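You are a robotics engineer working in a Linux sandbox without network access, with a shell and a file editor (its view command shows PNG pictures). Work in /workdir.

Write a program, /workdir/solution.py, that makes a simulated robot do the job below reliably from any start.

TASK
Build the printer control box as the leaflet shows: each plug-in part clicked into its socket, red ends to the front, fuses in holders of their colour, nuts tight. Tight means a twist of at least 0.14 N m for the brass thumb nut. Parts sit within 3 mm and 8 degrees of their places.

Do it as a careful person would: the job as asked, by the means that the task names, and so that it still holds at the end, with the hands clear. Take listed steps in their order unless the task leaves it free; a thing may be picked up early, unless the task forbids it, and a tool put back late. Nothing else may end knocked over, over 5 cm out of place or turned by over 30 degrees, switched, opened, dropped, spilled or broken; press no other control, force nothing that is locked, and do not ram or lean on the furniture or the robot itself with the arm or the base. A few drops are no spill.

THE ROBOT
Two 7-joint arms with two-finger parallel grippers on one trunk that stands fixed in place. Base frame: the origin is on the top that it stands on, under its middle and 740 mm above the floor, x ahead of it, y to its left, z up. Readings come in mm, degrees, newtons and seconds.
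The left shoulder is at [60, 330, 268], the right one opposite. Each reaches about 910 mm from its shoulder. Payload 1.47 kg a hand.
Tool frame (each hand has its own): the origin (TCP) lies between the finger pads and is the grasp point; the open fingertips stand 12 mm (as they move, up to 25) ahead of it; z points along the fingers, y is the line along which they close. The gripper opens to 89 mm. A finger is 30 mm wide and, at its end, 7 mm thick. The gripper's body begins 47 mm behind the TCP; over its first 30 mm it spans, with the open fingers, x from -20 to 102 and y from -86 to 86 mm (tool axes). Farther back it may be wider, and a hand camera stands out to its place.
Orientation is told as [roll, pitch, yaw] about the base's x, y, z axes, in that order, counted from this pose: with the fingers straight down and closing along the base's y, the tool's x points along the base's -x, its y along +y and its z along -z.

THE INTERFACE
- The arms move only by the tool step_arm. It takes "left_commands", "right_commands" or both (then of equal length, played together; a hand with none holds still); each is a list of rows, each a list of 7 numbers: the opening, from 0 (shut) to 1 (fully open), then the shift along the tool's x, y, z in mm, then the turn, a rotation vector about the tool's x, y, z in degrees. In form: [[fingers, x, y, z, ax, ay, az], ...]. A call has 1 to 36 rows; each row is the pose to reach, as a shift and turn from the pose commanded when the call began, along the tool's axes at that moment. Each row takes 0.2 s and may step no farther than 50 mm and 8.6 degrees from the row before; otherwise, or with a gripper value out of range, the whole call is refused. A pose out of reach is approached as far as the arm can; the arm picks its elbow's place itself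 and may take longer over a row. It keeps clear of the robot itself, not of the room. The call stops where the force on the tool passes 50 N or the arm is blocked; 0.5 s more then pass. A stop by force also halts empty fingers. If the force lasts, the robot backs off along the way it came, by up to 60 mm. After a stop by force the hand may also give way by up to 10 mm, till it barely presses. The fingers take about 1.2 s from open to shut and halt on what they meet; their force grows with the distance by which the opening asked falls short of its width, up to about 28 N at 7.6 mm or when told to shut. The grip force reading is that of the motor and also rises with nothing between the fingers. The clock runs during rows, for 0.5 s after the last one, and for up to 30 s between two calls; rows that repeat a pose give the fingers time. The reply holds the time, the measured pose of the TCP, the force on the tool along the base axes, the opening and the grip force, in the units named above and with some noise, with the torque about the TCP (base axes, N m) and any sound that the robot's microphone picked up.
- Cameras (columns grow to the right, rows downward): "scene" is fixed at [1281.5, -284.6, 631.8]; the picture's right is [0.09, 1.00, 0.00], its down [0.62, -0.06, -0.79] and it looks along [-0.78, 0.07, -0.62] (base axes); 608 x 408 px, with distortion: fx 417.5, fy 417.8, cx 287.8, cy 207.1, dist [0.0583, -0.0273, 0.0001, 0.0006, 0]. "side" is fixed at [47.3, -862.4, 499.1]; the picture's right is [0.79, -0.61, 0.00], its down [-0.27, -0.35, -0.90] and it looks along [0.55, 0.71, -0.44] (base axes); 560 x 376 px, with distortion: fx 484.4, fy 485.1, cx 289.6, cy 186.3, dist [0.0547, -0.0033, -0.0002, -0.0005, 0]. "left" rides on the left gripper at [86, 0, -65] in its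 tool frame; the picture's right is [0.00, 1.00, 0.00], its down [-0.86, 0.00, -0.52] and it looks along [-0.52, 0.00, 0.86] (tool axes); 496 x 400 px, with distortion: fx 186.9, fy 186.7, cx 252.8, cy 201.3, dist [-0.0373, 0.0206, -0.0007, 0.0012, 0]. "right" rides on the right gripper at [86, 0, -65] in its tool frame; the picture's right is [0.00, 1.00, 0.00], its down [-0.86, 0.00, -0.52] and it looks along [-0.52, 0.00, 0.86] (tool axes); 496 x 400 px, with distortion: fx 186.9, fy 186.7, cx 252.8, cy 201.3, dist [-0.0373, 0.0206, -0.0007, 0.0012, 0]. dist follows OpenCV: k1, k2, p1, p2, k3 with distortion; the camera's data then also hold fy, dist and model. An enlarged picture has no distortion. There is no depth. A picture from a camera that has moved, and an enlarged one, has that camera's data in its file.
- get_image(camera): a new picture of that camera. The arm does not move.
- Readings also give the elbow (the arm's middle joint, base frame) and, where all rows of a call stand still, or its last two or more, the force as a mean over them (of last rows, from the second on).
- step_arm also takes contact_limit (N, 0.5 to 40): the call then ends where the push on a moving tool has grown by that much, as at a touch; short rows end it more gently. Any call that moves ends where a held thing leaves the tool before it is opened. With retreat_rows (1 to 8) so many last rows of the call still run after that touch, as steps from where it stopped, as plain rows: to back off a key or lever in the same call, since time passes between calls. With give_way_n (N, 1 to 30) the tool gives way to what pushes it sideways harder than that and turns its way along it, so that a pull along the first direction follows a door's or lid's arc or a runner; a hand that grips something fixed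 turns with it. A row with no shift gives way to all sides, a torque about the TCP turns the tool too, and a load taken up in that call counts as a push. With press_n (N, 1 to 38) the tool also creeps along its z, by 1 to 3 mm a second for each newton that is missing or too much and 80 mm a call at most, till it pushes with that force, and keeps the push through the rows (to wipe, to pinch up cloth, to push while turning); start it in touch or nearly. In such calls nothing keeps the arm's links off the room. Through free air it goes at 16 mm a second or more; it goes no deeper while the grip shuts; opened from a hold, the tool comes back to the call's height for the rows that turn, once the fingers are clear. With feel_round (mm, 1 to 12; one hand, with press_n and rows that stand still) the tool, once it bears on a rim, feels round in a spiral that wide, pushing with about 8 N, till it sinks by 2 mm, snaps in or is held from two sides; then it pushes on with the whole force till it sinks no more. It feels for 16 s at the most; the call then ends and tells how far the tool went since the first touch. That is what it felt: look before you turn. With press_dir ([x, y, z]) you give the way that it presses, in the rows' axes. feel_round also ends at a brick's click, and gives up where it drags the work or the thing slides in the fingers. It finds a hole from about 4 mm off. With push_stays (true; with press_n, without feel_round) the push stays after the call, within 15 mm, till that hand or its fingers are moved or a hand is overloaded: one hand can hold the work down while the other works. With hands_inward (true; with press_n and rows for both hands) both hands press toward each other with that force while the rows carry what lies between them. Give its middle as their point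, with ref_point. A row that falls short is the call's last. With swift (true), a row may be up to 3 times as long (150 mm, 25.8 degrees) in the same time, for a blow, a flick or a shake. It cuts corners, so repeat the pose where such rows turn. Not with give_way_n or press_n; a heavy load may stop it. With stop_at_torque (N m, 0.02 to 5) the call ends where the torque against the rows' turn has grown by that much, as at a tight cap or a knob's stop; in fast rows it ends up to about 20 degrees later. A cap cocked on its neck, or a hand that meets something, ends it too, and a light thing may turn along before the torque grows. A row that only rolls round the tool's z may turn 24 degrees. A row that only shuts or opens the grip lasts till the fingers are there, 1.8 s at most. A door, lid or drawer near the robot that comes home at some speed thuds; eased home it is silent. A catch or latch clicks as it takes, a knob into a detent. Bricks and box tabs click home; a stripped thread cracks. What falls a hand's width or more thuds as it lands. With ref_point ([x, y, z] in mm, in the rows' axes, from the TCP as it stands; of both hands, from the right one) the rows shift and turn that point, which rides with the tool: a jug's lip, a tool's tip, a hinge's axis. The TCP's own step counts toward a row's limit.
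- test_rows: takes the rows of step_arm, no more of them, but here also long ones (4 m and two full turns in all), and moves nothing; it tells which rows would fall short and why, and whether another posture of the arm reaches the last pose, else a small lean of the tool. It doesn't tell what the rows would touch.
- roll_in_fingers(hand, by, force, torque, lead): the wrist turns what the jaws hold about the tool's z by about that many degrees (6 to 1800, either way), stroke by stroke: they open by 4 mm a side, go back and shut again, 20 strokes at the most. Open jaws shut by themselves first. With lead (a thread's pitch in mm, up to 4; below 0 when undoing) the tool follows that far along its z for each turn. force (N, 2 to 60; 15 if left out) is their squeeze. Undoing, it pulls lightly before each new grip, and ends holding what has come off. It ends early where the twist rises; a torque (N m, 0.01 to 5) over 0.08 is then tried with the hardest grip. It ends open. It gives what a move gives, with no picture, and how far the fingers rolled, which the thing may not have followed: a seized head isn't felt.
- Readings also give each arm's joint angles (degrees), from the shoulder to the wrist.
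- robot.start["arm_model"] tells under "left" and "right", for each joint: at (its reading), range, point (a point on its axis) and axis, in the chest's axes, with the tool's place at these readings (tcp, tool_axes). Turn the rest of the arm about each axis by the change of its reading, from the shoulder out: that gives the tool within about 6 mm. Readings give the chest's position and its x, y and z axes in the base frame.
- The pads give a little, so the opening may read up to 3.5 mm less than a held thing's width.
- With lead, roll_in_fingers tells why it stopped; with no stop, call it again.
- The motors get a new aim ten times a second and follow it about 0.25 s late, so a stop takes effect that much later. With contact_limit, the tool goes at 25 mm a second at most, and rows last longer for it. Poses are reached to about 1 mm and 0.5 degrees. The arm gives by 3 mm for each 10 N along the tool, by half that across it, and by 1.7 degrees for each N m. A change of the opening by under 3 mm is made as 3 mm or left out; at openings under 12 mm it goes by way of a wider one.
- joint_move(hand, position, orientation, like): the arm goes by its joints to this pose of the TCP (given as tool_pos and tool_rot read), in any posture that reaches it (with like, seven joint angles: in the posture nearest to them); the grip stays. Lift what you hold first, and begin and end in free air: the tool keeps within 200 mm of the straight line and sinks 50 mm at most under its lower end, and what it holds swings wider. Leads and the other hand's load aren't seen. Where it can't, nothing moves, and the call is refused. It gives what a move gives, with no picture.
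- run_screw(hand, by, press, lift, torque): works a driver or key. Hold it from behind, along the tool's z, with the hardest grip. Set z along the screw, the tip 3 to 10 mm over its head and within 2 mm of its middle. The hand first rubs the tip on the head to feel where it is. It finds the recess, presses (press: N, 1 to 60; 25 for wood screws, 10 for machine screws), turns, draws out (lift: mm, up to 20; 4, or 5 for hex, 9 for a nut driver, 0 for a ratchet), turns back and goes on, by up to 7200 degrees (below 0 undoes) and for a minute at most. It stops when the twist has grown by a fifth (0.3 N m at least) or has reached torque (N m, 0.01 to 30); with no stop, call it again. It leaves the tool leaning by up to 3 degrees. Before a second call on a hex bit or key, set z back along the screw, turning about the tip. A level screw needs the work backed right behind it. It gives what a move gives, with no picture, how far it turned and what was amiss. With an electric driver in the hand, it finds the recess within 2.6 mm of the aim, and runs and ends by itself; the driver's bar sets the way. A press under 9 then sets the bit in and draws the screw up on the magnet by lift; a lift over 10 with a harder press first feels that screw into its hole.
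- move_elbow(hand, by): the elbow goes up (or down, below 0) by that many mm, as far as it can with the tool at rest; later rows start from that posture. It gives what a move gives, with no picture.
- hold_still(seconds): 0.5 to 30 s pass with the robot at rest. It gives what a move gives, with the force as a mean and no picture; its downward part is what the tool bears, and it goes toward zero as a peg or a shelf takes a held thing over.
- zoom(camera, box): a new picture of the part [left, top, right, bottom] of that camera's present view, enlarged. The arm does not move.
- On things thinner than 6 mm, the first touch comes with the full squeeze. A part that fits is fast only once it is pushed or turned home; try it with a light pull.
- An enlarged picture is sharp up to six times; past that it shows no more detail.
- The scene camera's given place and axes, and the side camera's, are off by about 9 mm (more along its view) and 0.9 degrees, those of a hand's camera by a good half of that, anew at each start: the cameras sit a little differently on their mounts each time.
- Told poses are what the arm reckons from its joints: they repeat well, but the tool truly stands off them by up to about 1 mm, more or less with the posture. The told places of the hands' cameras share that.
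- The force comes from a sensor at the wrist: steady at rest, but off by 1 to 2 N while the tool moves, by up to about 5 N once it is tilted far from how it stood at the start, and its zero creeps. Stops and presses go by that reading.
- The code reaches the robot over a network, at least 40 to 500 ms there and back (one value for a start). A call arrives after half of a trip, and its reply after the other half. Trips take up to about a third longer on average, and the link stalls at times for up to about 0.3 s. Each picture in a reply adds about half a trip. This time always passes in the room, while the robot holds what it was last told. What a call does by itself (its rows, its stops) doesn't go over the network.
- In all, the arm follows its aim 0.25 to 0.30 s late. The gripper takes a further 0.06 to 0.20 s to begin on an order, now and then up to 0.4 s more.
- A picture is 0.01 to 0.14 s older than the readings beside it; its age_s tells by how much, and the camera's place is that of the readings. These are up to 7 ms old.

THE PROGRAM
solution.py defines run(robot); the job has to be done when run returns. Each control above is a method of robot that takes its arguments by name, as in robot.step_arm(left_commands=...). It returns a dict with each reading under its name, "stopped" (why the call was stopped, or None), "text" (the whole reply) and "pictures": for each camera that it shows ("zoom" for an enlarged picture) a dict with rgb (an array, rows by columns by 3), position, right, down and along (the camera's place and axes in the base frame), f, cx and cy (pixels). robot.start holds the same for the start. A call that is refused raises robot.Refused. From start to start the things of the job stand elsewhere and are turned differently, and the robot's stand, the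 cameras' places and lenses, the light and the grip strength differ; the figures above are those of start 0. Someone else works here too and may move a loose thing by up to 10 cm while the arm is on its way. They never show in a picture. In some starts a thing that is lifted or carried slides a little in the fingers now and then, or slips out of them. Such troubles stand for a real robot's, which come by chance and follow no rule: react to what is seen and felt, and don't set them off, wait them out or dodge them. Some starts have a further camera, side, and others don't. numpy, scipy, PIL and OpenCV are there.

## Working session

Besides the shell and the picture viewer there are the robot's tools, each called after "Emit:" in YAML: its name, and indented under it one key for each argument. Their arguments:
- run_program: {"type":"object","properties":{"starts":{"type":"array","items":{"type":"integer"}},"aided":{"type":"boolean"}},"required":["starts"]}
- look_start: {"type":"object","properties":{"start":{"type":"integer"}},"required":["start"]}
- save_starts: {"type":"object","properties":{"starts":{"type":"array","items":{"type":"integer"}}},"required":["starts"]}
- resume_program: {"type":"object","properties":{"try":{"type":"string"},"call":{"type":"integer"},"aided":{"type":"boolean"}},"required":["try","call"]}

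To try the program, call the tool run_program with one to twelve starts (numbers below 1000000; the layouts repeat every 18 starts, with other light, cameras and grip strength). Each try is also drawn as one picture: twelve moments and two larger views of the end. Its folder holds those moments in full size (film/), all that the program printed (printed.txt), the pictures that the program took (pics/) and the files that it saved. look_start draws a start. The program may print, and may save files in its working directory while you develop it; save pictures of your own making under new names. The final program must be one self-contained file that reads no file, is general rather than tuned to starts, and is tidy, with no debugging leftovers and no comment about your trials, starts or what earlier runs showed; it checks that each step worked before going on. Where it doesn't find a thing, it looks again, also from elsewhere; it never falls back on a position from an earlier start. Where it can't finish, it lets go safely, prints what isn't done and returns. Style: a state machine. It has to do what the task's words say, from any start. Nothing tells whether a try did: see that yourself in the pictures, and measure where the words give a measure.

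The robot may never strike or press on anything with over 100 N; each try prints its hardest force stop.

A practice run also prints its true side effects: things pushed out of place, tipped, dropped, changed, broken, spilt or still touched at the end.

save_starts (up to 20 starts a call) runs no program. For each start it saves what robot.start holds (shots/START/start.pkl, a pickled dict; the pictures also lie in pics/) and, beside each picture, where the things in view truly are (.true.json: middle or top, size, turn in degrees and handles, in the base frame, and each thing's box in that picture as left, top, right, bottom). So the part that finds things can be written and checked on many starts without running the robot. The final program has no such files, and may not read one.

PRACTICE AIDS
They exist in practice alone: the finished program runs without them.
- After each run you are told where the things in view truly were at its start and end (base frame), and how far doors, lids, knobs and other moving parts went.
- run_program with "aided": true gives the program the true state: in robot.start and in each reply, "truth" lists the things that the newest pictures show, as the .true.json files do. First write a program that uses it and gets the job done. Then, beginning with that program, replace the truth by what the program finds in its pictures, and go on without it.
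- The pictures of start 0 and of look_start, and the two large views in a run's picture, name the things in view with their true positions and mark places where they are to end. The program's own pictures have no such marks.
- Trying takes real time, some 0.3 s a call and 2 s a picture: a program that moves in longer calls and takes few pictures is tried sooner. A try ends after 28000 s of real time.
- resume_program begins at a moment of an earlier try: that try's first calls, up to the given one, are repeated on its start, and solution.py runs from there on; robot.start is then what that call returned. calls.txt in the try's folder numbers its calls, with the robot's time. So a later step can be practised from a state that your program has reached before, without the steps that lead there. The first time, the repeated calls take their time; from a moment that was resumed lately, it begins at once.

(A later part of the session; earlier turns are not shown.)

```bash
cd /workdir && cat src/e_vision.py src/f_colour.py src/g_boxes.py src/g_kinds.py src/h_search.py
```

```text
# ----------------------------------------------------------------------------
# Pictures, and fitting a shape's edges to them
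# ----------------------------------------------------------------------------
class View:
    """An undistorted picture with its camera's pose."""

    def __init__(self, picture, correction=None):
        self.rgb = np.ascontiguousarray(picture["rgb"], dtype=np.uint8)
        if np.any(picture.get("dist", 0)):
            lens, plain = (np.array([[picture["f"], 0, picture["cx"]], [0, picture[name], picture["cy"]], [0, 0, 1]]) for name in ("fy", "f"))
            self.rgb = cv2.undistort(self.rgb, lens, np.array(picture["dist"], float), None, plain)
        axes = np.array([picture["right"], picture["down"], picture["along"]]).T
        self.told = pose(picture["position"], Rotation.from_matrix(axes).as_matrix())
        self.camera = self.told if correction is None else self.told @ correction
        self.f, self.centre = float(picture["f"]), np.array([picture["cx"], picture["cy"]], float)
        self.size = np.array(self.rgb.shape[1::-1])
        self.screens = None  # boxes that may stand in front of what is looked at

    @property
    def eye(self):
        return self.camera[:3, 3]

    @cached_property
    def smooth(self):
        return cv2.GaussianBlur(self.rgb.astype(np.float32), (0, 0), 0.8)

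    @cached_property
    def tones(self):
        """The picture, smoothed, with the contrast of dark parts raised."""
        return cv2.GaussianBlur(48.4 * (self.rgb.astype(np.float32) / 16 + 0.3) ** 0.6, (0, 0), 0.7)

    def project(self, points):
        local = (np.asarray(points) - self.eye) @ self.camera[:3, :3]
        return self.centre + self.f * local[..., :2] / np.maximum(local[..., 2:], 1.0)

    def rays(self, pixels):
        flat = (np.asarray(pixels, float) - self.centre) / self.f
        return flat @ self.camera[:3, :2].T + self.camera[:3, 2]

    def on_level(self, pixels, z):
        rays = self.rays(pixels)
        return self.eye + rays * ((z - self.eye[2]) / rays[..., 2:])

    def shows(self, pixels, border=0):
        return np.all((pixels >= border) & (pixels <= self.size - 1 - border), axis=-1)

    def sees(self, points, border=3):
        seen = self.shows(self.project(points), border)
        return seen if self.screens is None else seen & ~self.screens.hides(points, self.eye)


def sample(image, pixels):
    pixels = pixels.astype(np.float32)
    return cv2.remap(image, pixels[..., 0], pixels[..., 1], cv2.INTER_LINEAR, borderMode=cv2.BORDER_REPLICATE)


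def visible_edges(shape, T, view):
    chosen = shape.seen_edges(apply(inverse(T), view.eye))
    return chosen[view.sees(apply(T, shape.edge_points[chosen]))]


@dataclass
class Match:
    """For each edge point: how far off the picture's edge lies, and how that changes with the point."""

    points: np.ndarray
    gaps: np.ndarray
    slopes: np.ndarray
    strengths: np.ndarray


def match_edges(shape, T, view, chosen, reach):
    points = apply(T, shape.edge_points[chosen])
    if not len(points):
        return Match(points, np.zeros(0), np.zeros((0, 3)), np.zeros(0))
    pixels = view.project(points)
    along = view.project(points + 0.1 * shape.edge_ways[chosen] @ T[:3, :3].T) - pixels
    along /= np.linalg.norm(along, axis=1, keepdims=True) + 1e-9
    across = along[:, ::-1] * (1, -1)
    steps = np.arange(-int(2 * reach + 3), int(2 * reach + 3) + 1)
    line = pixels[:, None] + steps[None, :, None] * across[:, None]
    before, on, after = (sample(view.tones, line + k * along[:, None]) for k in (-1.5, 0, 1.5))
    profile = (before + on + after) / 3
    rise = np.linalg.norm(profile[:, 2:] - profile[:, :-2], axis=2) / 2
    sideways = np.linalg.norm(after - before, axis=2)[:, 2:-2] / 3
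    left, mid, right = rise[:, :-2], rise[:, 1:-1], rise[:, 2:]
    clean = np.maximum(mid - 1.5 * sideways - 0.5, 0) * ((mid >= left) & (mid > right))
    worth = clean / (clean + 4.0)
    best = np.argmax(np.sqrt(clean) * worth * np.exp(-0.5 * (steps[2:-2] / reach) ** 2), axis=1)
    pick = np.arange(len(points)), best
    gaps = steps[2:-2][best] + np.clip(0.5 * (right[pick] - left[pick]) / (2 * mid[pick] - left[pick] - right[pick] + 1e-6), -0.5, 0.5)
    local = (points - view.eye) @ view.camera[:3, :3]
    slopes = np.c_[across, -np.sum(across * local[:, :2], 1) / local[:, 2]] * (view.f / local[:, 2:])
    return Match(points, gaps, slopes @ view.camera[:3, :3].T, worth[pick])


def pose_rows(match, T):
    """How each gap closes with a nudge of T in its own frame."""
    return np.hstack([match.slopes @ T[:3, :3], np.cross(match.points - T[:3, 3], match.slopes) @ T[:3, :3]])


def robust_step(rows, gaps, strengths, reach, stiffness, pull=0.0):
    """Least squares that sets outliers aside; stiffness and pull are a prior on the step."""
    step = np.zeros(rows.shape[1])
    for width in (2.5 * reach, 1.5 * reach, max(reach, 1.2)):
        weights = strengths * np.maximum(1 - ((gaps - rows @ step) / width) ** 2, 0) ** 2
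        step = np.linalg.solve((rows.T * weights) @ rows + np.diag(stiffness), (rows.T * weights) @ gaps + stiffness * pull)
    return step


def edge_score(matches):
    """The share of the edges that the pictures bear out."""
    gaps, strengths = (np.concatenate([getattr(m, name) for m in matches]) for name in ("gaps", "strengths"))
    return float(np.sum(strengths * np.exp(-0.5 * gaps**2)) / (len(gaps) + 5))


FREE = np.array([0.3, 0.3, 0.3, 30.0, 30.0, 30.0])
LEVEL = np.array([0.3, 0.3, 0.3, 1e12, 1e12, 30.0])


def fit_edges(shape, T, views, reaches=(5, 3, 2, 1.3, 1.3), stiffness=FREE, anchor=None):
    """The pose near T at which the shape's edges lie on those of the pictures, and its score."""
    seen_at = None
    for reach in reaches:
        if seen_at is None or angle_between(seen_at, T) > 1.5 or distance(seen_at, T) > 1.0:
            seen_at, chosen = T, [visible_edges(shape, T, view) for view in views]
        matches = [match_edges(shape, T, view, c, reach) for view, c in zip(views, chosen)]
        pull = 0.0
        if anchor is not None:
            back = inverse(T) @ anchor
            pull = np.r_[back[:3, 3], np.radians(turn_vector(back[:3, :3]))]
        T = T @ nudge(robust_step(np.vstack([pose_rows(m, T) for m in matches]), np.concatenate([m.gaps for m in matches]),
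                                  np.concatenate([m.strengths for m in matches]), reach, stiffness, pull))
    return T, edge_score(matches)


# ----------------------------------------------------------------------------
# Colours
# ----------------------------------------------------------------------------
HUES = {"blue": (220, 22, 0.52), "green": (135, 30, 0.3), "red": (0, 14, 0.5), "yellow": (48, 12, 0.45), "brass": (42, 16, 0.35),
        "purple": (282, 28, 0.28), "orange": (20, 12, 0.45)}


def ramp(value, low, high):
    return np.clip((value - low) / (high - low), 0, 1)


def hue_saturation(rgb):
    return cv2.cvtColor((np.asarray(rgb, np.float32) + 6) / 261, cv2.COLOR_RGB2HSV)


def tint(hsv, hue, spread, saturation):
    """How surely each pixel has about this hue and at least this saturation."""
    off = np.abs((hsv[..., 0] - hue + 180) % 360 - 180)
    return ramp(off, spread + 5, spread - 5) * ramp(hsv[..., 1], saturation - 0.08, saturation + 0.08)


def chroma(rgb):
    return np.log((rgb[..., ::2] + 6) / (rgb[..., 1:2] + 6))


class Ground:
    """The kit board on the table: where it lies, and the colours that the hand's camera gives both."""

    def __init__(self, kit, views):
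        self.kit, self.to_kit = kit, inverse(kit)
        boards, tables = [], []
        for view in views:
            pixels = grid(np.arange(4, view.size[0], 9), np.arange(4, view.size[1], 9))[..., :2].reshape(-1, 2)
            points = view.on_level(pixels, kit[2, 3])
            rgb, inset = view.rgb[pixels[:, 1].astype(int), pixels[:, 0].astype(int)] + 1.0, self.inset(points)
            seen = view.sees(points) & (view.rays(pixels)[:, 2] < -0.3)
            board, table = rgb[seen & (inset > 5)], rgb[seen & (inset < -15) & (inset > -70)]
            if min(len(board), len(table)) > 150:
                tables.append(np.median(table, 0))
                blueness = (board / tables[-1])[:, 2] / (board / tables[-1])[:, 0]
                boards += list(board[(blueness > 1.2) & (blueness < 2)] / tables[-1])
        if not boards:
            raise Setback("the kit board is not in view")
        self.grey = np.median([table / table[1] for table in tables], 0).astype(np.float32)
        self.board = np.median(boards, 0).astype(np.float32)

    def inset(self, points):
        """How far inside the kit board's rim each point lies."""
        local = apply(self.to_kit, points)[..., :2]
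        return np.minimum(local - BOARD[0], BOARD[1] - local).min(-1)

    def level(self, points):
        return self.kit[2, 3] - BOARD_THICKNESS * (self.inset(points) < 0)

    def evidence(self, view, points, stuffs):
        """For a grid of points and each stuff: from 1, the view shows that stuff there, to -1, it does not."""
        pixels = view.project(points)
        rgb = sample(view.smooth, pixels) / self.grey
        hsv, colour, bright = hue_saturation(rgb), chroma(rgb), rgb[..., 1] + 1
        over_board = self.inset(view.on_level(pixels, self.kit[2, 3])) > 0
        board = ramp(np.linalg.norm(colour - chroma(90 * self.board), axis=-1), 0.22, 0.13) * over_board
        neutral = ramp(hsv[..., 1], 0.32, 0.16) * (1 - board)
        plain = np.where(over_board, board, neutral) * view.shows(pixels) > 0.8
        if plain.mean() > 0.03:
            bright = bright / np.percentile((bright / np.where(over_board, self.board[1], 1))[plain], 60)
        else:
            bright = bright / 80
        table = neutral * ~over_board * ramp(bright, 0.5, 0.85) * ramp(bright, 1.45, 1.2)
        ground = np.maximum(board, table)
        dull = ramp(hsv[..., 1] * np.minimum(hsv[..., 2] * 3, 1), 0.5, 0.3)
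        likes = {"black": dull * ramp(bright, 1.5, 1.0) * (1 - board * ramp(bright, 0.4, 0.7)), "metal": 0.55 + 0.25 * dull, "hole": 0.5,
                 "white": dull * (0.6 + 0.4 * ramp(bright, 0.8, 1.5)), "grey": neutral * (0.5 + 0.5 * ramp(bright, 0.7, 1.3))}
        likes = [likes[stuff] if stuff in likes else tint(hsv, *HUES[stuff]) for stuff in stuffs]
        return np.array([like * (2 - 1.25 * ground) - 1 for like in likes], np.float32)


# ----------------------------------------------------------------------------
# Clearance between sets of oriented boxes
# ----------------------------------------------------------------------------
@dataclass
class Boxes:
    centres: np.ndarray
    axes: np.ndarray
    halves: np.ndarray

    @staticmethod
    def around(solids):
        low, high = (np.array([f(solid.corners, axis=0) for solid in solids]) for f in (np.min, np.max))
        return Boxes((low + high) / 2, np.tile(np.eye(3), (len(low), 1, 1)), (high - low) / 2)

    @staticmethod
    def join(sets):
        return Boxes(*(np.concatenate([getattr(s, name) for s in sets]) for name in ("centres", "axes", "halves")))

    def at(self, T):
        return Boxes(apply(T, self.centres), T[:3, :3] @ self.axes, self.halves)

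    def grown(self, by):
        return Boxes(self.centres, self.axes, self.halves + by)

    def only(self, chosen):
        return Boxes(self.centres[chosen], self.axes[chosen], self.halves[chosen])

    def hides(self, points, eye):
        """Whether a box lies between each point and the eye."""
        hidden = np.zeros(len(points), bool)
        if not len(points):
            return hidden
        middle = points.mean(0)
        reach = np.linalg.norm(points - middle, axis=1).max() + np.linalg.norm(eye - middle) / 20
        for k in np.nonzero(self.distances(np.linspace(middle, eye, 11)).min(0) < reach)[0]:
            start, way = (eye - self.centres[k]) @ self.axes[k], (points - eye) @ self.axes[k] + 1e-9
            if np.any(np.abs(start) > self.halves[k]):
                a, b = (-self.halves[k] - start) / way, (self.halves[k] - start) / way
                hidden |= np.minimum(a, b).max(1, initial=0) < np.maximum(a, b).min(1, initial=1)
        return hidden

    def distances(self, points):
        """From each point to each box."""
        local = np.einsum("pbi,bij->pbj", points[:, None] - self.centres, self.axes)
        return np.linalg.norm(np.maximum(np.abs(local) - self.halves, 0), axis=2)

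    def clearance(self, others, shifts=np.zeros((1, 3)), enough=25.0):
        """The gap to the other boxes, for each shift of these; below zero they overlap."""
        sweep = np.linalg.norm(self.halves, axis=1) + np.linalg.norm(shifts, axis=1).max() + enough
        i, j = np.nonzero(others.distances(self.centres) < sweep[:, None])
        A, B = self.axes[i].transpose(0, 2, 1), others.axes[j].transpose(0, 2, 1)
        skew = np.cross(A[:, :, None], B[:, None]).reshape(-1, 9, 3)
        length = np.linalg.norm(skew, axis=2, keepdims=True)
        lines = np.concatenate([A, B, np.where(length > 1e-3, skew / np.maximum(length, 1e-3), A[:, :1])], 1)
        spans = (np.abs(lines @ self.axes[i]) @ self.halves[i, :, None] + np.abs(lines @ others.axes[j]) @ others.halves[j, :, None])
        apart = lines @ (self.centres[i] - others.centres[j])[:, :, None]
        near = (np.abs(apart) - spans).max((1, 2), initial=-np.inf) < np.linalg.norm(shifts, axis=1).max() + enough
        return (np.abs(apart[near] + lines[near] @ shifts.T) - spans[near]).max(1).min(0, initial=enough)


# ----------------------------------------------------------------------------
# The hand's and the arm's bulk
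# ----------------------------------------------------------------------------
FULL_OPENING = 89.0
PAD_HALF_WIDTH = 15.0
CAMERA_MOUNT = pose([86, 0, -65], np.array([[0, 1, 0], [-0.856, 0, -0.517], [-0.517, 0, 0.856]]).T)


def fingertip(opening):
    """How far the fingertips stand ahead of the TCP; they swing on 55 mm links."""
    return np.sqrt(55**2 - ((opening - 18) / 2) ** 2) - 29.8


def hand_boxes(opening, shut_to=None):
    """The hand in its own frame, with the room that the fingers sweep while they shut."""
    shut_to = opening if shut_to is None else shut_to
    tip, inner, outer = max(fingertip(opening), fingertip(shut_to)), shut_to / 2, opening / 2
    solids = [block("", 46, 110, (-77, -44)), block("", 82, 136, (-150, -74)), block("", (20, 108), 66, (-130, -45)),
              block("", 96, 96, (-295, -150))]
    for sign in SIGNS:
        for width, thick, zs in ((2 * PAD_HALF_WIDTH, 7.2, (tip - 3, tip)), (32, 8.2, (tip - 17, tip - 3)), (32, 10.5, (tip - 42, tip - 17)),
                                 (20, 18, (tip - 42, tip - 17)), (34, 35, (tip - 62, tip - 42)), (34, 43, (-95, tip - 58))):
            solids.append(block("", width, sorted((sign * inner, sign * (outer + thick))), zs))
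    return Boxes.around(solids)


def link_boxes(points):
    """The elbow, the forearm and the wrist, from the arm's joint points."""
    sets = []
    for a, b, radius in ((points[2], points[3], 70), (points[3], points[4], 52), (points[4], points[4] + (points[6] - points[4]) / 3, 50)):
        bar = Boxes.around([block("", 2 * radius, 2 * radius, (-radius, np.linalg.norm(b - a) + radius))])
        sets.append(bar.at(pose(a, swing(EZ, b - a))))
    return Boxes.join(sets)


class Kind:
    """A kind of part: its shape, the ways it can lie and the faces it can be gripped by."""

    def __init__(self, name, solids, mark, symmetry=1, tumbles=True):
        self.name, self.mark = name, mark
        self.shape = Shape(solids, 1.0 if tumbles else 2.5)
        self.symmetries = np.array([turn(EZ, 360 * k / symmetry) for k in range(symmetry)])
        ups = [up for up in itertools.product((0, 1, -1), repeat=3) if any(up)]
        self.rests = [swing(up, EZ) for up in (ups if tumbles else ups[:1])]

    @cached_property
    def aspects(self):
        return Aspects(self.shape)


KINDS = {kind.name: kind for kind in (
    Kind("mainboard", mainboard_solids(), "green", tumbles=False),
    Kind("lid", lid_solids(), "grey", 2, tumbles=False),
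    Kind("guard", guard_solids(), "yellow", 4),
    Kind("fan", fan_solids(), "black", 4),
    Kind("nut", nut_solids(), "brass", 24),
    Kind("driver", driver_solids(), "blue"),
    Kind("relay", relay_solids(), "blue", 2),
    Kind("terminal", terminal_solids(), "green"),
    Kind("red fuse", fuse_solids("red"), "red", 2),
    Kind("yellow fuse", fuse_solids("yellow"), "yellow", 2),
    Kind("wifi", wifi_solids(), "purple"),
    Kind("grommet", grommet_solids(), "black", 2))}


# ----------------------------------------------------------------------------
# Finding how a part lies: a search over its poses by colours and edges
# ----------------------------------------------------------------------------
SLANTS = 8  # edge directions that are told apart


def sphere(count):
    z, angle = 1 - (2 * np.arange(count) + 1) / count, np.arange(count) * 2.39996
    return np.c_[np.sqrt(1 - z**2) * np.cos(angle), np.sqrt(1 - z**2) * np.sin(angle), z]


class Aspects:
    """A few face points and edge points of a shape, for each side that it can be seen from."""

    def __init__(self, shape, count=48):
        self.sides = sphere(220)
        faces, edges, weights = [], [], []
        for side in self.sides:
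            chosen, areas = shape.seen_faces(shape.middle + 300 * side)
            faces.append(chosen[evenly(areas, count)])
            chosen = shape.seen_edges(shape.middle + 300 * side)
            lengths = np.linalg.norm(np.cross(shape.edge_ways[chosen], side), axis=1) * shape.spacing
            edges.append(chosen[evenly(lengths, count)])
            weights.append(areas.sum())
        self.face_points, self.face_stuffs = shape.face_points[faces] - shape.middle, shape.face_stuffs[faces]
        self.edge_points, self.edge_ways = shape.edge_points[edges] - shape.middle, shape.edge_ways[edges]
        self.area = np.mean(weights)
        self.weights = np.array(weights) / self.area


def edge_evidence(flat, scale):
    """For each edge direction, how surely a picture has such an edge at each pixel."""
    gx, gy = (cv2.Sobel(flat, cv2.CV_32F, *order, scale=scale / 8) for order in ((1, 0), (0, 1)))
    xx, yy, xy = (cv2.GaussianBlur(np.einsum("ijk,ijk->ij", a, b), (0, 0), 1.0) for a, b in ((gx, gx), (gy, gy), (gx, gy)))
    power = np.hypot(xx - yy, 2 * xy) + 1e-6
    strength = np.maximum(np.sqrt(power) - 0.7 * cv2.blur(np.minimum(np.sqrt(power), 4), (11, 11)) - 0.3, 0)
    strength /= strength + 2.5
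    angles = 2 * np.pi * np.arange(SLANTS, dtype=np.float32) / SLANTS
    return [strength * ramp(((yy - xx) * np.cos(a) - 2 * xy * np.sin(a)) / power, 0.35, 0.85) for a in angles]


class Clues:
    """What one view says about a part near a point, laid out on the level of that point."""

    def __init__(self, view, ground, kind, centre, leeway):
        shape = kind.shape
        self.view, self.kind, self.centre = view, kind, centre
        self.cell = min(shape.radius / 20, 2.0)
        self.half = int((1.7 * shape.radius + leeway + 8) / self.cell)
        fine = (np.arange(4 * self.half + 2) - 2 * self.half - 0.5) * self.cell / 2
        coarse = np.arange(-self.half, self.half + 1) * self.cell
        points = grid(coarse, coarse) + centre
        rays = (points[::3, ::3] - view.eye).reshape(-1, 3)
        sight = centre - view.eye
        seen = view.sees(view.eye + rays * ((sight @ sight) / (rays @ sight))[:, None]).reshape(points[::3, ::3].shape[:2])
        seen = cv2.erode(cv2.resize(seen.astype(np.float32), points.shape[:2], interpolation=cv2.INTER_NEAREST), np.ones((3, 3)))
        pitch = self.cell / 2 * view.f / (sight @ view.camera[:3, 2])
        tones = view.tones if pitch < 1.5 else cv2.GaussianBlur(view.tones, (0, 0), 0.4 * pitch)
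        edges = edge_evidence(sample(tones, view.project(grid(fine, fine) + centre)), 1 / min(pitch, np.sqrt(pitch)))
        edges = [cv2.resize(e, points.shape[:2], interpolation=cv2.INTER_AREA) for e in edges]
        self.colours = ground.evidence(view, points, shape.stuffs) * seen
        self.maps = []
        for blur in (1.8, 1.1, 0.6):
            spread = cv2.getStructuringElement(cv2.MORPH_ELLIPSE, (3, 3))
            layers = [*self.colours, *((cv2.dilate(e, spread, iterations=int(blur + 0.3)) - 0.3) * seen for e in edges)]
            self.maps.append(np.array([cv2.GaussianBlur(layer, (0, 0), blur) for layer in layers]).ravel())

    def lay(self, offsets):
        """Where points, given from the centre, come to lie in the maps."""
        eye = self.view.eye - self.centre
        return (eye[:2] + (offsets[..., :2] - eye[:2]) * (eye[2] / (eye[2] - offsets[..., 2:]))) / self.cell

    def index(self, layers, places):
        side = 2 * self.half + 1
        cells = np.clip(np.rint(places).astype(np.int32) + self.half, 0, side - 1)
        return ((layers * side + cells[..., 1]) * side + cells[..., 0]).astype(np.int32)

    def rate(self, axes, offsets, shifts, stage):
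        """A quick score for each pose (axes, and the middle's offset) with each further shift."""
        aspects = self.kind.aspects
        side = np.argmax((self.view.eye - self.centre) @ axes @ aspects.sides.T, axis=1)
        back = axes.transpose(0, 2, 1)
        faces = self.index(aspects.face_stuffs[side], self.lay(aspects.face_points[side] @ back + offsets[:, None]))
        points = aspects.edge_points[side] @ back + offsets[:, None]
        places = self.lay(points)
        ways = self.lay(points + aspects.edge_ways[side] @ back) - places
        slants = np.rint(np.arctan2(ways[..., 1], ways[..., 0]) * SLANTS / np.pi).astype(int) % SLANTS
        edges = self.index(len(self.colours) + slants, places)
        steps = (np.rint(self.lay(shifts)) @ (1, 2 * self.half + 1)).astype(np.int32)
        colour, edge = (self.maps[stage].take(at[:, :, None] + steps, mode="clip").mean(1) for at in (faces, edges))
        return colour * aspects.weights[side, None] + 1.5 * edge

    def colour_score(self, T):
        shape = self.kind.shape
        chosen, areas = shape.seen_faces(apply(inverse(T), self.view.eye))
        at = self.index(shape.face_stuffs[chosen], self.lay(apply(T, shape.face_points[chosen]) - self.centre))
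        return self.colours.ravel()[at] @ areas / ((areas.sum() + self.kind.aspects.area) / 2)


def lattice(*axes):
    return np.array(list(itertools.product(*axes)), float)


def distinct(kind, axes, offsets, scores, count, apart):
    """The best poses, leaving out those that resemble a better one."""
    scores, kept = scores.copy(), []
    while len(kept) < count and scores.max() > -np.inf:
        best = np.argmax(scores)
        kept.append(best)
        likeness = np.einsum("nij,sij->ns", axes, axes[best] @ kind.symmetries).max(1)
        scores[(likeness > 1 + 2 * np.cos(np.radians(apart))) & (np.linalg.norm(offsets - offsets[best], axis=1) < kind.shape.radius / 4)] = -np.inf
    return kept


def search_pose(kind, views, ground, centre, leeway, floors, finalists=5):
    """The pose that fits the views best, for a part that lies within the leeway of a point on one of the floors; and its score."""
    shape = kind.shape
    clues = [Clues(view, ground, kind, centre, leeway) for view in views]
    cell = clues[0].cell
    step = min(20.0, 800 / shape.radius)
    axes = np.array([turn(EZ, yaw) @ rest for rest in kind.rests for yaw in np.arange(0, 360, step)])
    axes = axes[distinct(kind, axes, np.zeros((len(axes), 3)), np.zeros(len(axes)), len(axes), step / 3)]
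    heights = -((shape.hull - shape.middle) @ axes[:, 2].T).min(0)
    offsets = np.outer(heights + min(floors) - centre[2], EZ)
    span = np.arange(-round(leeway / cell / 4), round(leeway / cell / 4) + 1) * cell * 4
    shifts = lattice(span, span, np.array(floors) - min(floors))
    shifts = shifts[np.hypot(shifts[:, 0], shifts[:, 1]) < leeway + 3 * cell]
    around = lattice(*[(0, -1, 1)] * 3)
    for stage, (count, shift) in enumerate(((24, 2.0), (12, 1.0), (finalists, 0))):
        scores = sum(clue.rate(axes, offsets, shifts, stage) for clue in clues)
        offsets = offsets + shifts[scores.argmax(1)]
        kept = distinct(kind, axes, offsets, scores.max(1), count, 1.2 * step)
        axes, offsets = axes[kept], offsets[kept]
        if shift:
            turns = Rotation.from_rotvec(around * step / (2 + 2 * stage), degrees=True).as_matrix()
            axes, offsets = (turns @ axes[:, None]).reshape(-1, 3, 3), np.repeat(offsets, len(turns), axis=0)
            shifts = around * shift * cell
    results = []
    for R, offset in zip(axes, offsets):
        T, edges = fit_edges(shape, pose(centre + offset - R @ shape.middle, R), views)
        results.append((T, edges + 0.5 * np.mean([clue.colour_score(T) for clue in clues])))
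    search_pose.all = results
    return max(results, key=lambda result: result[1])
```

```bash
cd /workdir && cat src/j_arm.py src/k_find.py dev/x1.py dev/data.py dev/build.py dev/mont.py; sed -n 1,60p dev/meas.py
```

```text
# ----------------------------------------------------------------------------
# Moving one arm
# ----------------------------------------------------------------------------
class Arm:
    """One arm with its hand and camera; poses are those of the TCP in the base frame."""

    def __init__(self, robot, side):
        self.robot, self.side = robot, side
        self.kinematics = Kinematics(robot.start, side)
        self.readings = dict(robot.start)
        self.aim = self.tool
        self.opening = FULL_OPENING
        self.correction = np.eye(4)  # from the camera's told pose to its true one
        self.load = None  # boxes of what the hand holds, in the tool's frame
        self.stopped = None
        self.clicked = False

    def reading(self, name):
        return np.array(self.readings[f"{self.side}_{name}"], float)

    @property
    def tool(self):
        return pose(self.reading("tool_pos"), Rotation.from_euler("xyz", self.reading("tool_rot"), degrees=True).as_matrix() @ DOWN)

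    @property
    def joints(self):
        return self.reading("joint angles")

    @property
    def width(self):
        return float(self.reading("grip_width"))

    @property
    def force(self):
        return self.reading("contact_force")

    def call(self, control, **arguments):
        try:
            reply = getattr(self.robot, control)(**arguments)
        except self.robot.Refused as refusal:
            raise Setback(f"{control} was refused: {refusal}") from refusal
        self.readings.update(reply)
        self.stopped = reply.get("stopped")
        self.clicked |= "click" in reply["text"]
        return reply

    def play(self, poses, **options):
        """Runs the poses as rows; whether they ran to their end."""
        for first in range(0, len(poses), 36):
            batch, back = poses[first:first + 36], inverse(self.aim)
            steps = [back @ T for T in batch]
            rows = [[float(v) for v in (self.opening / FULL_OPENING, *s[:3, 3], *turn_vector(s[:3, :3]))] for s in steps]
            self.call("step_arm", **{f"{self.side}_commands": rows}, **options)
            astray = distance(self.tool, batch[-1]) > 12 or angle_between(self.tool, batch[-1]) > 4
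            self.aim = self.tool if self.stopped or astray or "press_n" in options else batch[-1]
            if self.stopped or astray:
                return False
        return True

    def line(self, *goals, stride=40.0, rest=0, **options):
        """Goes straight through the goals; whether it got there."""
        poses = [self.aim]
        for goal in goals:
            start = poses[-1]
            count = int(max(distance(start, goal) / stride, angle_between(start, goal) / 8.0)) + 1
            poses += [between(start, goal, (k + 1) / count) for k in range(count)]
        return self.play(poses[1:] + poses[-1:] * rest, **options)

    def set_opening(self, opening):
        opening = float(np.clip(opening, 0, FULL_OPENING))
        if abs(opening - self.opening) > 0.5:
            self.opening = opening
            self.play([self.aim])

    def swing_to(self, goal, joints):
        rotation = Rotation.from_matrix(goal[:3, :3] @ DOWN).as_euler("xyz", degrees=True)
        self.call("joint_move", hand=self.side, position=goal[:3, 3].tolist(), orientation=rotation.tolist(), like=joints.tolist())
        arrived = not self.stopped and distance(self.tool, goal) < 4
        self.aim = goal if arrived else self.tool
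        if not arrived:
            raise Setback(f"the arm did not get there: {self.stopped}")

    def fold_away(self):
        """Raises the forearm, which leaves the upper arm where it stands."""
        postures = self.joints + np.arange(0, 100, 5.0)[:, None] * np.array([0, 0, 0, -1, 0, 1, 0])
        postures = np.clip(postures, self.kinematics.limits[:, 0] + 8, self.kinematics.limits[:, 1] - [8, 8, 8, 8, 8, 50, 8])
        postures[:, :3] = self.joints[:3]
        points, _, tools = self.kinematics.chain(postures)
        best = np.argmax(np.minimum(points[:, 4, 2] - points[:, 3, 2], 300))
        self.swing_to(tools[best], postures[best])

    def bulk(self):
        hand = hand_boxes(self.width)
        return hand if self.load is None else Boxes.join([hand, self.load])

    def raised(self, T, level):
        """T lifted to a level, and drawn toward the middle of the arm's reach."""
        outward = (T[:3, 3] - self.kinematics.shoulder) * (1, 1, 0)
        drift = np.interp(np.linalg.norm(outward), (200, 300, 620, 800), (0.5, 0, 0, -0.6))
        return shifted(T, max(level - T[2, 3], 0) * (EZ + drift * unit(outward)))

    def sweep_is_clear(self, start, end, obstacles, margin):
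        count = int(np.abs(end - start) @ [1, 1, 0.7, 0.7, 0.4, 0.4, 0.2] / 3) + 2
        points, _, tools = self.kinematics.chain(np.linspace(start, end, count))
        chord = np.linspace(tools[0, :3, 3], tools[-1, :3, 3], 20)
        if np.linalg.norm(tools[:, None, :3, 3] - chord, axis=2).min(1).max() > 170 or tools[:, 2, 3].min() < chord[:, 2].min() - 40:
            return False
        bulk = self.bulk()
        return all(bulk.at(tools[k]).clearance(obstacles, enough=margin + 1)[0] > margin for k in range(-1, count - 1)) and all(
            link_boxes(points[k]).clearance(obstacles, enough=1.0)[0] > -25 for k in range(2, count - 1, 3))

    def route(self, start, start_joints, goal, joints, obstacles, margin):
        """The lowest pair of poses over start and goal between which the arm swings freely."""
        low, high = sorted((start[2, 3], goal[2, 3]))
        for level in [low + rise for rise in (0, 30, 70) if low + rise < high] + [high + rise for rise in (0, 25, 50, 90, 150)]:
            ends = [self.raised(T, level) for T in (start, goal)]
            postures, reached = self.kinematics.solve(ends, np.array([start_joints, joints]), margin=1.0)
            if reached.all() and self.sweep_is_clear(*postures, obstacles, margin):
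                return (*ends, postures[1], goal)
        return None

    def travel(self, goal, obstacles, joints=None):
        """Rises as far as needed, swings over into the elbow-up posture and comes down on the goal."""
        if joints is None:
            (joints,), (reached,) = self.kinematics.solve(goal)
            if not reached:
                raise Setback("the pose is out of reach")
        halfway = np.array([0, 0, 0, 115, 0, 65, 0]) + (self.joints + joints) / 2 * [1, 0, 0, 0, 0, 0, 1]
        via = self.kinematics.chain(halfway)[2][0]
        stops = [(self.aim, self.joints), (via, halfway), (goal, joints)]
        for margin, path in ((10, stops[::2]), (10, stops), (2, stops[::2]), (2, stops), (-8, stops)):
            legs = [self.route(*a, *b, obstacles, margin) for a, b in zip(path, path[1:])]
            if all(legs):
                break
        else:
            raise Setback("there is no clear way")
        for over_start, over_end, posture, end in legs:
            if distance(over_start, self.aim) > 1 and not self.line(over_start):
                raise Setback(f"the arm could not rise: {self.stopped}")
            self.swing_to(over_end, posture)
            if distance(over_end, end) > 1 and not self.line(end):
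                raise Setback(f"the arm could not come down: {self.stopped}")

    def look(self, points, border=4.0):
        """An enlarged picture of the hand's camera that takes in the points."""
        lens = self.robot.start["pictures"][self.side]
        size = np.array(lens["rgb"].shape[1::-1])
        local = apply(inverse(self.tool @ CAMERA_MOUNT @ self.correction), points)
        depth = np.maximum(local[:, 2:], 20)
        flat = np.clip(local[:, :2] / depth, -1.4, 1.4)
        squared = np.minimum(np.sum(flat**2, 1, keepdims=True), 2.0)
        k1, k2 = lens.get("dist", (0, 0))[:2]
        pixels = (lens["cx"], lens["cy"]) + lens["f"] * flat * (1 + k1 * squared + k2 * squared**2)
        low, high = (pixels - lens["f"] * border / depth).min(0), (pixels + lens["f"] * border / depth).max(0)
        half = size / 2 * np.clip(np.max((high - low) / size), 1 / 6, 1)
        middle = np.clip((low + high) / 2, half, size - half)
        box = [int(round(v)) for v in (*(middle - half), *(middle + half))]
        return View(self.call("zoom", camera=self.side, box=box)["pictures"]["zoom"], self.correction)


# ----------------------------------------------------------------------------
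# Finding the box, and the hand camera's true place on its mount
# ----------------------------------------------------------------------------
def guess_kit(views):
    """The rough pose of the orange box, from pictures that show the whole table."""
    points = grid(np.arange(0, 1200, 5.0), np.arange(-700, 700, 5.0), 20.0)
    seen = np.array([view.shows(view.project(points)) for view in views])
    flats = [hue_saturation(sample(view.rgb, view.project(points))) for view in views]
    orange, blue, green = (np.sum(seen * [tint(flat, *colour) for flat in flats], 0) / np.maximum(seen.sum(0), 2)
                           for colour in ((18, 22, 0.45), (208, 25, 0.17), (135, 28, 0.35)))

    def share(image, T, xs, ys):
        patch = apply(T, grid(np.arange(*xs, 8.0), np.arange(*ys, 8.0)))
        return sample(image, (patch[..., :2] - points[0, 0, :2]) / 5).mean()

    vote = cv2.GaussianBlur(orange, (0, 0), 8) * cv2.GaussianBlur(blue, (0, 0), 30)
    peak = np.unravel_index(np.argmax(vote), vote.shape)
    weights = orange**2 * (np.linalg.norm(points - points[peak], axis=2) < 140)
    if vote[peak] < 0.02:
        raise Setback("the box is not in view")
    centre = np.tensordot(weights, points, 2) / weights.sum()
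    return max((pose(centre - 12 * EZ, turn(EZ, yaw)) for yaw in range(0, 360, 2)),
               key=lambda T: share(orange, T, (-88, 89), (-52, 53)) + 2 * share(blue, T, (-380, 381), (-120, 170))
               + 0.5 * share(green, T, (-270, -140), (60, 150)))


def outline_reach(view, near, ways):
    """How far the orange patch nearest to a point reaches in each direction of the picture."""
    mask = cv2.morphologyEx((tint(hue_saturation(view.rgb), 18, 22, 0.3) > 0.5).astype(np.uint8), cv2.MORPH_OPEN, np.ones((3, 3)))
    count, labels, stats, middles = cv2.connectedComponentsWithStats(mask)
    if count < 2:
        raise Setback("the box is not in view")
    worth = stats[1:, cv2.CC_STAT_AREA] / (80 + np.linalg.norm(middles[1:] - view.project(near), axis=1))
    pixels = cv2.convexHull(cv2.findNonZero((labels == 1 + np.argmax(worth)).astype(np.uint8)))[:, 0]
    return (pixels @ ways.T).max(0) + 0.5


def calibrate(views, kit):
    """The box's pose and the camera's correction: first by the box's outline, then by all its edges."""
    walls = Shape(box_walls(), 3.0)
    corners = block("", 180, 110, (3, 46)).corners
    ways = np.array([turn(EZ, angle)[:2, 0] for angle in range(0, 360, 10)])
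    reaches = [outline_reach(view, kit[:3, 3], ways) for view in views]

    def unpack(x):
        return kit @ pose(x[:3], turn(EZ, x[3])), pose(x[4:7], turn(x[7:], 1))

    def misfit(x):
        T, correction = unpack(x)
        for view in views:
            view.camera = view.told @ correction
        gaps = [(view.project(apply(T, corners)) @ ways.T).max(0) - reach for view, reach in zip(views, reaches)]
        return np.concatenate(gaps + [x[4:7] / 4, x[7:] / 0.4])

    x = np.zeros(10)
    for loss, scale in (("soft_l1", 5.0), ("cauchy", 1.5)):
        x = least_squares(misfit, x, loss=loss, f_scale=scale).x
    kit, correction = unpack(x)
    for reach in (3, 2.5, 2, 2, 1.5, 1.3, 1.3, 1.3):
        for view in views:
            view.camera = view.told @ correction
        matches = [match_edges(walls, kit, view, visible_edges(walls, kit, view), reach) for view in views]
        rows = np.vstack([np.hstack([pose_rows(m, kit), -pose_rows(m, view.camera)]) for m, view in zip(matches, views)])
        step = robust_step(rows, np.concatenate([m.gaps for m in matches]), np.concatenate([m.strengths for m in matches]), reach,
                           np.r_[LEVEL, FREE])
        kit, correction = kit @ nudge(step[:6]), correction @ nudge(step[6:])
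    return kit, correction, edge_score(matches)


import pickle, time
_f=open('log.txt','w')
def print(*a): _f.write(' '.join(map(str,a))+'\n'); _f.flush()
def fixed_boxes(kit, arm, top=45):
    own = [block("", 104, 104, (-20, 330)), block("", 128, 128, (-20, 14))]
    mast = [block("", 110, 110, (-20, 150)), block("", 60, 60, (0, 700))]
    return Boxes.join([Boxes.around([block("", (-700, 700), (-400, 700), (-100, top)), block("", 190, 120, (0, 70)),
                                     block("", (-330, 340), (200, 500), (0, 120)), block("", (-330, 340), (235, 500), (0, 310))]).at(kit),
                       Boxes.around(own).at(pose(arm.kinematics.shoulder * (1, 1, 0))), Boxes.around(mast)])

def stand_to_see(arm, target, away, obstacles, used=(), styles=((35, 0, 0), (42, 18, 8), (52, 38, 20), (62, 52, 35), (22, -12, 25)), want=None):
    goals, costs, azs, fails = [], [], [], 0
    for azimuth in range(0, 360, 15):
        spin = turn(EZ, azimuth)
        apart = min([abs((azimuth - u + 180) % 360 - 180) for u in used], default=90)
        for lean, tilt, cost in styles:
            axes = spin @ turn(EY, -tilt) @ DOWN
            goals.append(pose(target + away * spin @ turn(EY, -lean) @ EZ - axes @ CAMERA_MOUNT[:3, 3], axes))
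            costs.append(cost + 1.5 * max(90 - apart, 0) + (0 if want is None else abs((azimuth - want + 180) % 360 - 180)))
            azs.append(azimuth)
    joints, reached = arm.kinematics.solve(goals)
    costs = np.array(costs) + 0.15 * np.abs(joints - arm.joints).max(1)
    for k in np.argsort(costs):
        if reached[k] and arm.bulk().at(goals[k]).clearance(obstacles)[0] > 12:
            try:
                arm.travel(goals[k], obstacles, joints[k])
                return azs[k]
            except Setback as e:
                print('setback', e, np.round(goals[k][:3, 3]), azs[k], np.round(joints[k])); fails += 1
                if fails > 3: break
    raise Setback("no view")

def run(robot):
    log = []
    kit = guess_kit([View(p) for p in robot.start["pictures"].values()])
    arm, idle = sorted((Arm(robot, s) for s in ("left", "right")), key=lambda a: apply(inverse(kit), a.kinematics.shoulder)[1])
    q0 = idle.joints
    try: idle.fold_away()
    except Setback as e: print('fold', e)
    print('idle', np.round(q0), np.round(idle.joints), np.round(idle.tool[:3, 3]))
    obst = fixed_boxes(kit, arm)
    out = heading(kit[:3, 3] - arm.kinematics.shoulder)
    views = []
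    def keep(v, tag):
        v.screens = hand_boxes(arm.width).at(arm.tool).grown(4)
        log.append(dict(arm.readings['pictures']['zoom'], tag=tag, tool=arm.tool, q=arm.joints, t=arm.readings['time_s'], truth=arm.readings.get('truth')))
        return v
    for az, lean, tilt, away in ((-130, 25, 0, 230), (-70, 45, 30, 230), (-10, 15, -5, 200), (20, 50, 40, 260), (70, 40, 15, 220), (130, 25, 0, 230)):
        stand_to_see(arm, apply(kit, (0, 0, 20)), away, obst, styles=((lean, tilt, 0), (25, 0, 30)), want=out + az)
        views.append(keep(arm.look(apply(kit, block("", 180, 110, (0, 55)).corners), 25), 'box'))
    t = time.process_time()
    K, C, score = calibrate(views, kit)
    print('K', np.round(K[:3, 3], 1), round(heading(K[:3, 0]), 2), np.round(C[:3, 3], 1), np.round(turn_vector(C[:3, :3]), 2), round(score, 2), 'cpu', round(time.process_time() - t, 1), 't', arm.readings['time_s'])
    arm.correction = C
    obst = fixed_boxes(K, arm)
    tiles = [(x, y) for x in (-390, -195, 0, 195, 390) for y in (-100, 130)]
    for x, facing in ((-250, 1), (0, 1), (250, 1), (250, -1), (0, -1), (-250, -1)):
        goals = [K @ pose((x * k, 20 - 35 * facing, 250), turn(EZ, 90 * facing) @ DOWN) for k in (1.2, 1.1, 1, 0.9, 0.8, 0.7, 0.6, 0.5)]
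        joints, reached = arm.kinematics.solve(goals)
        reached &= np.array([np.linalg.norm((g[:3, 3] - arm.kinematics.shoulder)[:2]) > 235 for g in goals])
        k = np.argmax(reached)
        try: arm.travel(goals[k], obst, joints[k])
        except Setback as e: print(x, facing, e); continue
        cam = arm.tool @ CAMERA_MOUNT
        for tile in tiles:
            p = apply(K, (*tile, 0))
            if np.linalg.norm((p - cam[:3, 3])[:2]) < 350:
                keep(arm.look(apply(K, block("", 195, 230, (-12, 0)).corners + (*tile, 0)), 0), tile)
    print('survey', arm.readings['time_s'], len(log))
    truth = {}
    for d in [robot.start] + log:
        for t in d.get('truth') or []: truth[(t['name'], round(t['centre'][0]), round(t['centre'][1]))] = t
    P = apply(K, grid(np.arange(0, 480, 2.), np.arange(-210, 200, 2.), 4.))
    vs = [View(d, C) for d in log if d['tag'] != 'box']
    seen = np.array([v.shows(v.project(P)) for v in vs])
    Y = np.sum(seen * [tint(sample(v.rgb, v.project(P)), 48, 12, 0.45) for v in vs], 0) / np.maximum(seen.sum(0), 1)
    Y = cv2.GaussianBlur(Y, (0, 0), 6)
    for i in range(3):
        k = np.unravel_index(np.argmax(Y), Y.shape); Y[np.linalg.norm(P - P[k], axis=2) < 38] = 0
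        big = apply(inverse(K), P[k])[0] > 150
        truth[i] = dict(name='guard' if big else 'nut', centre=list(P[k]), size=[60 if big else 22] * 3)
    obst = fixed_boxes(K, arm, 26)
    lid = [t for t in truth.values() if 'lid' in t['name']][0]
    obst = Boxes.join([obst, Boxes.around([block('', 180, 110, 50)]).at(pose(lid['centre'], turn(EZ, lid['yaw'])))])
    for t in sorted(truth.values(), key=lambda t: t['centre'][0]):
        p = np.array(t['centre']); used = []; r = max(t['size']) / 2
        for i in range(3):
            try:
                used.append(stand_to_see(arm, p, 150 + r * 0.5, obst, used))
                keep(arm.look(block("", 2 * r, 2 * r, 20).corners + p, 18), t['name']); log[-1]['thing'] = t
            except Setback as e: print(t['name'], p, e)
    print('t', arm.readings['time_s'], 'cpu', time.process_time())
    pickle.dump(dict(log=log, K=K, C=C, kit=kit, side=arm.side, start=robot.start), open('log.pkl', 'wb'))
from meas import *
import time
RUNS=['009_start120','009_start121','009_start125']+[f'010_start{n}' for n in (109,110,114,115,117,122,123)]
def load(r):
    D=pickle.load(open(f'/workdir/runs/{r}/log.pkl','rb'))
    for d in D['log']:
        d['view']=View(d,D['C']); d['view'].screens=hand_boxes(89).at(d['tool']).grown(2)
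    return D
def kind_of(name): return [k for n,k in KINDS.items() if n in name][0]
def closeups(D):
    G={}
    walls=Boxes.around(box_walls()).at(D['K'])
    for d in D['log']:
        d['view'].screens=Boxes.join([d['view'].screens,walls])
        if 'thing' in d: G.setdefault(id(d['thing']),(d['thing'],[]))[1].append(d['view'])
    return list(G.values())
def ground_of(D): return Ground(D['K'],[d['view'] for d in D['log'] if isinstance(d['tag'],tuple)])
import glob,sys
def build(upto='z',out=None,extra=()):
    s=''.join(open(f).read() for f in sorted(glob.glob('/workdir/src/*.py')) if f.split('/')[-1][0]<=upto)
    s=s.rstrip('\n')+'\n'+''.join('\n\n'+open(f).read() for f in extra)
    if out: open(out,'w').write(s)
    return s
if __name__=='__main__':
    build('z','/workdir/dev/core.py'); build('z','/workdir/solution.py',sys.argv[1:])
import sys
from PIL import Image
def mont(files,out,cols=2,scale=1.0):
    ims=[Image.open(f).convert('RGB') if isinstance(f,str) else Image.fromarray(f) for f in files]
    if scale!=1: ims=[i.resize((int(i.width*scale),int(i.height*scale)),Image.LANCZOS) for i in ims]
    w=max(i.width for i in ims);h=max(i.height for i in ims)
    rows=(len(ims)+cols-1)//cols
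    W=Image.new('RGB',(w*min(cols,len(ims)),h*rows))
    for k,i in enumerate(ims): W.paste(i,((k%cols)*w,(k//cols)*h))
    W.save(out)
if __name__=='__main__':
    mont(sys.argv[4:],sys.argv[1],int(sys.argv[2]),float(sys.argv[3]))
import sys,pickle; sys.path.insert(0,'/workdir/dev')
import build; build.build('z','/workdir/dev/core.py')
from core import *
from mont import mont
np.set_printoptions(precision=2,suppress=True,linewidth=170)
def overlay(shape,T,v,scale=2,crop=False,gamma=1.0,col=(255,0,255),im=None):
    if im is None: im=cv2.resize((255*(v.rgb/255.)**gamma).astype('uint8'),None,fx=scale,fy=scale,interpolation=cv2.INTER_CUBIC)
    c=visible_edges(shape,T,v); P=(v.project(apply(T,shape.edge_points[c]))+.5)*scale-.5
    for p in P: cv2.circle(im,(int(p[0]*16),int(p[1]*16)),14,col,-1,cv2.LINE_AA,4)
    if crop:
        m=(v.project(apply(T,shape.middle))*scale).astype(int); r=int(crop)
        im=np.pad(im,((r,r),(r,r),(0,0)))[max(0,m[1]):m[1]+2*r,max(0,m[0]):m[0]+2*r]
    return im
def fit_model(make,params,groups,free=None,reaches=(6,4,3,2,2,1.5,1.3,1.3),spacing=1.0,C=None,fitC=False,view_sigma=0.4,prior=0.5):
    """groups: list of [T, views]; each view gets its own small shift."""
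    params=dict(params); free=list(params) if free is None else free
    C=np.eye(4) if C is None else C
    views=[v for g in groups for v in g[1]]
    for v in views:
        if not hasattr(v,'off'): v.off=np.zeros(6)
    nP=len(free); nG=len(groups); nV=len(views)
    def setcam(v): v.camera=v.told@getattr(v,'C',C)@nudge(v.off)
    for reach in reaches:
        S=Shape(make(**params),spacing)
        # barycentric
        ij=[]
        for p,w,si in zip(S.edge_points,S.edge_ways,S.edge_solid):
            c=S.solids[si].corners-p; t=c@w; on=np.nonzero(np.linalg.norm(c-t[:,None]*w,axis=1)<1e-3)[0]
            i,j=on[np.argmin(t[on])],on[np.argmax(t[on])]; ij.append((si,i,j,-t[i]/(t[j]-t[i])))
        off=np.cumsum([0]+[len(s.corners) for s in S.solids]); ij=np.array(ij); I=(off[ij[:,0].astype(int)]+ij[:,1]).astype(int); J=(off[ij[:,0].astype(int)]+ij[:,2]).astype(int); t=ij[:,3:]
        D=[]
        for k in free:
            c=np.vstack([s.corners for s in make(**{**params,k:params[k]+.01})]); D.append((c[I]*(1-t)+c[J]*t-S.edge_points)/.01)
        D=np.array(D).reshape(nP,len(S.edge_points),3)
        R=[];G=[];W=[];ms=[];vi=0
        for gi,g in enumerate(groups):
            T=g[0]
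            for v in g[1]:
                setcam(v); c=visible_edges(S,T,v); m=match_edges(S,T,v,c,reach); ms.append(m)
                r=np.zeros((len(c),nP+6*nG+6+6*nV))
                r[:,:nP]=np.einsum('knj,nj->nk',D[:,c],m.slopes@T[:3,:3]); r[:,nP+6*gi:nP+6*gi+6]=pose_rows(m,T)
                cr=-pose_rows(m,v.camera); r[:,nP+6*nG:nP+6*nG+6]=cr; o=nP+6*nG+6+6*vi; r[:,o:o+6]=cr; vi+=1
                R.append(r);G.append(m.gaps);W.append(m.strengths)
        vs=np.r_[[1/view_sigma**2]*3,[1/(view_sigma/400)**2]*3]*3
        st=np.r_[[prior]*nP,np.concatenate([FREE if len(g)<3 else g[2] for g in groups]),(FREE*.01 if fitC else FREE*1e12),np.tile(vs,nV)]
        pull=np.r_[np.zeros(nP+6*nG+6),np.concatenate([-v.off for v in views])]
        s=robust_step(np.vstack(R),np.concatenate(G),np.concatenate(W),reach,st,pull)
        for k,d in zip(free,s): params[k]+=d
        for gi,g in enumerate(groups): g[0]=g[0]@nudge(s[nP+6*gi:nP+6*gi+6])
        C=C@nudge(s[nP+6*nG:nP+6*nG+6])
        for vi,v in enumerate(views): v.off=v.off+s[nP+6*nG+6+6*vi:][:6]; setcam(v)
    print('score',[round(edge_score([m]),2) for m in ms])
    print(', '.join(f'{k}={params[k]:.2f}' for k in free))
    return params,C,Shape(make(**params),spacing)
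```

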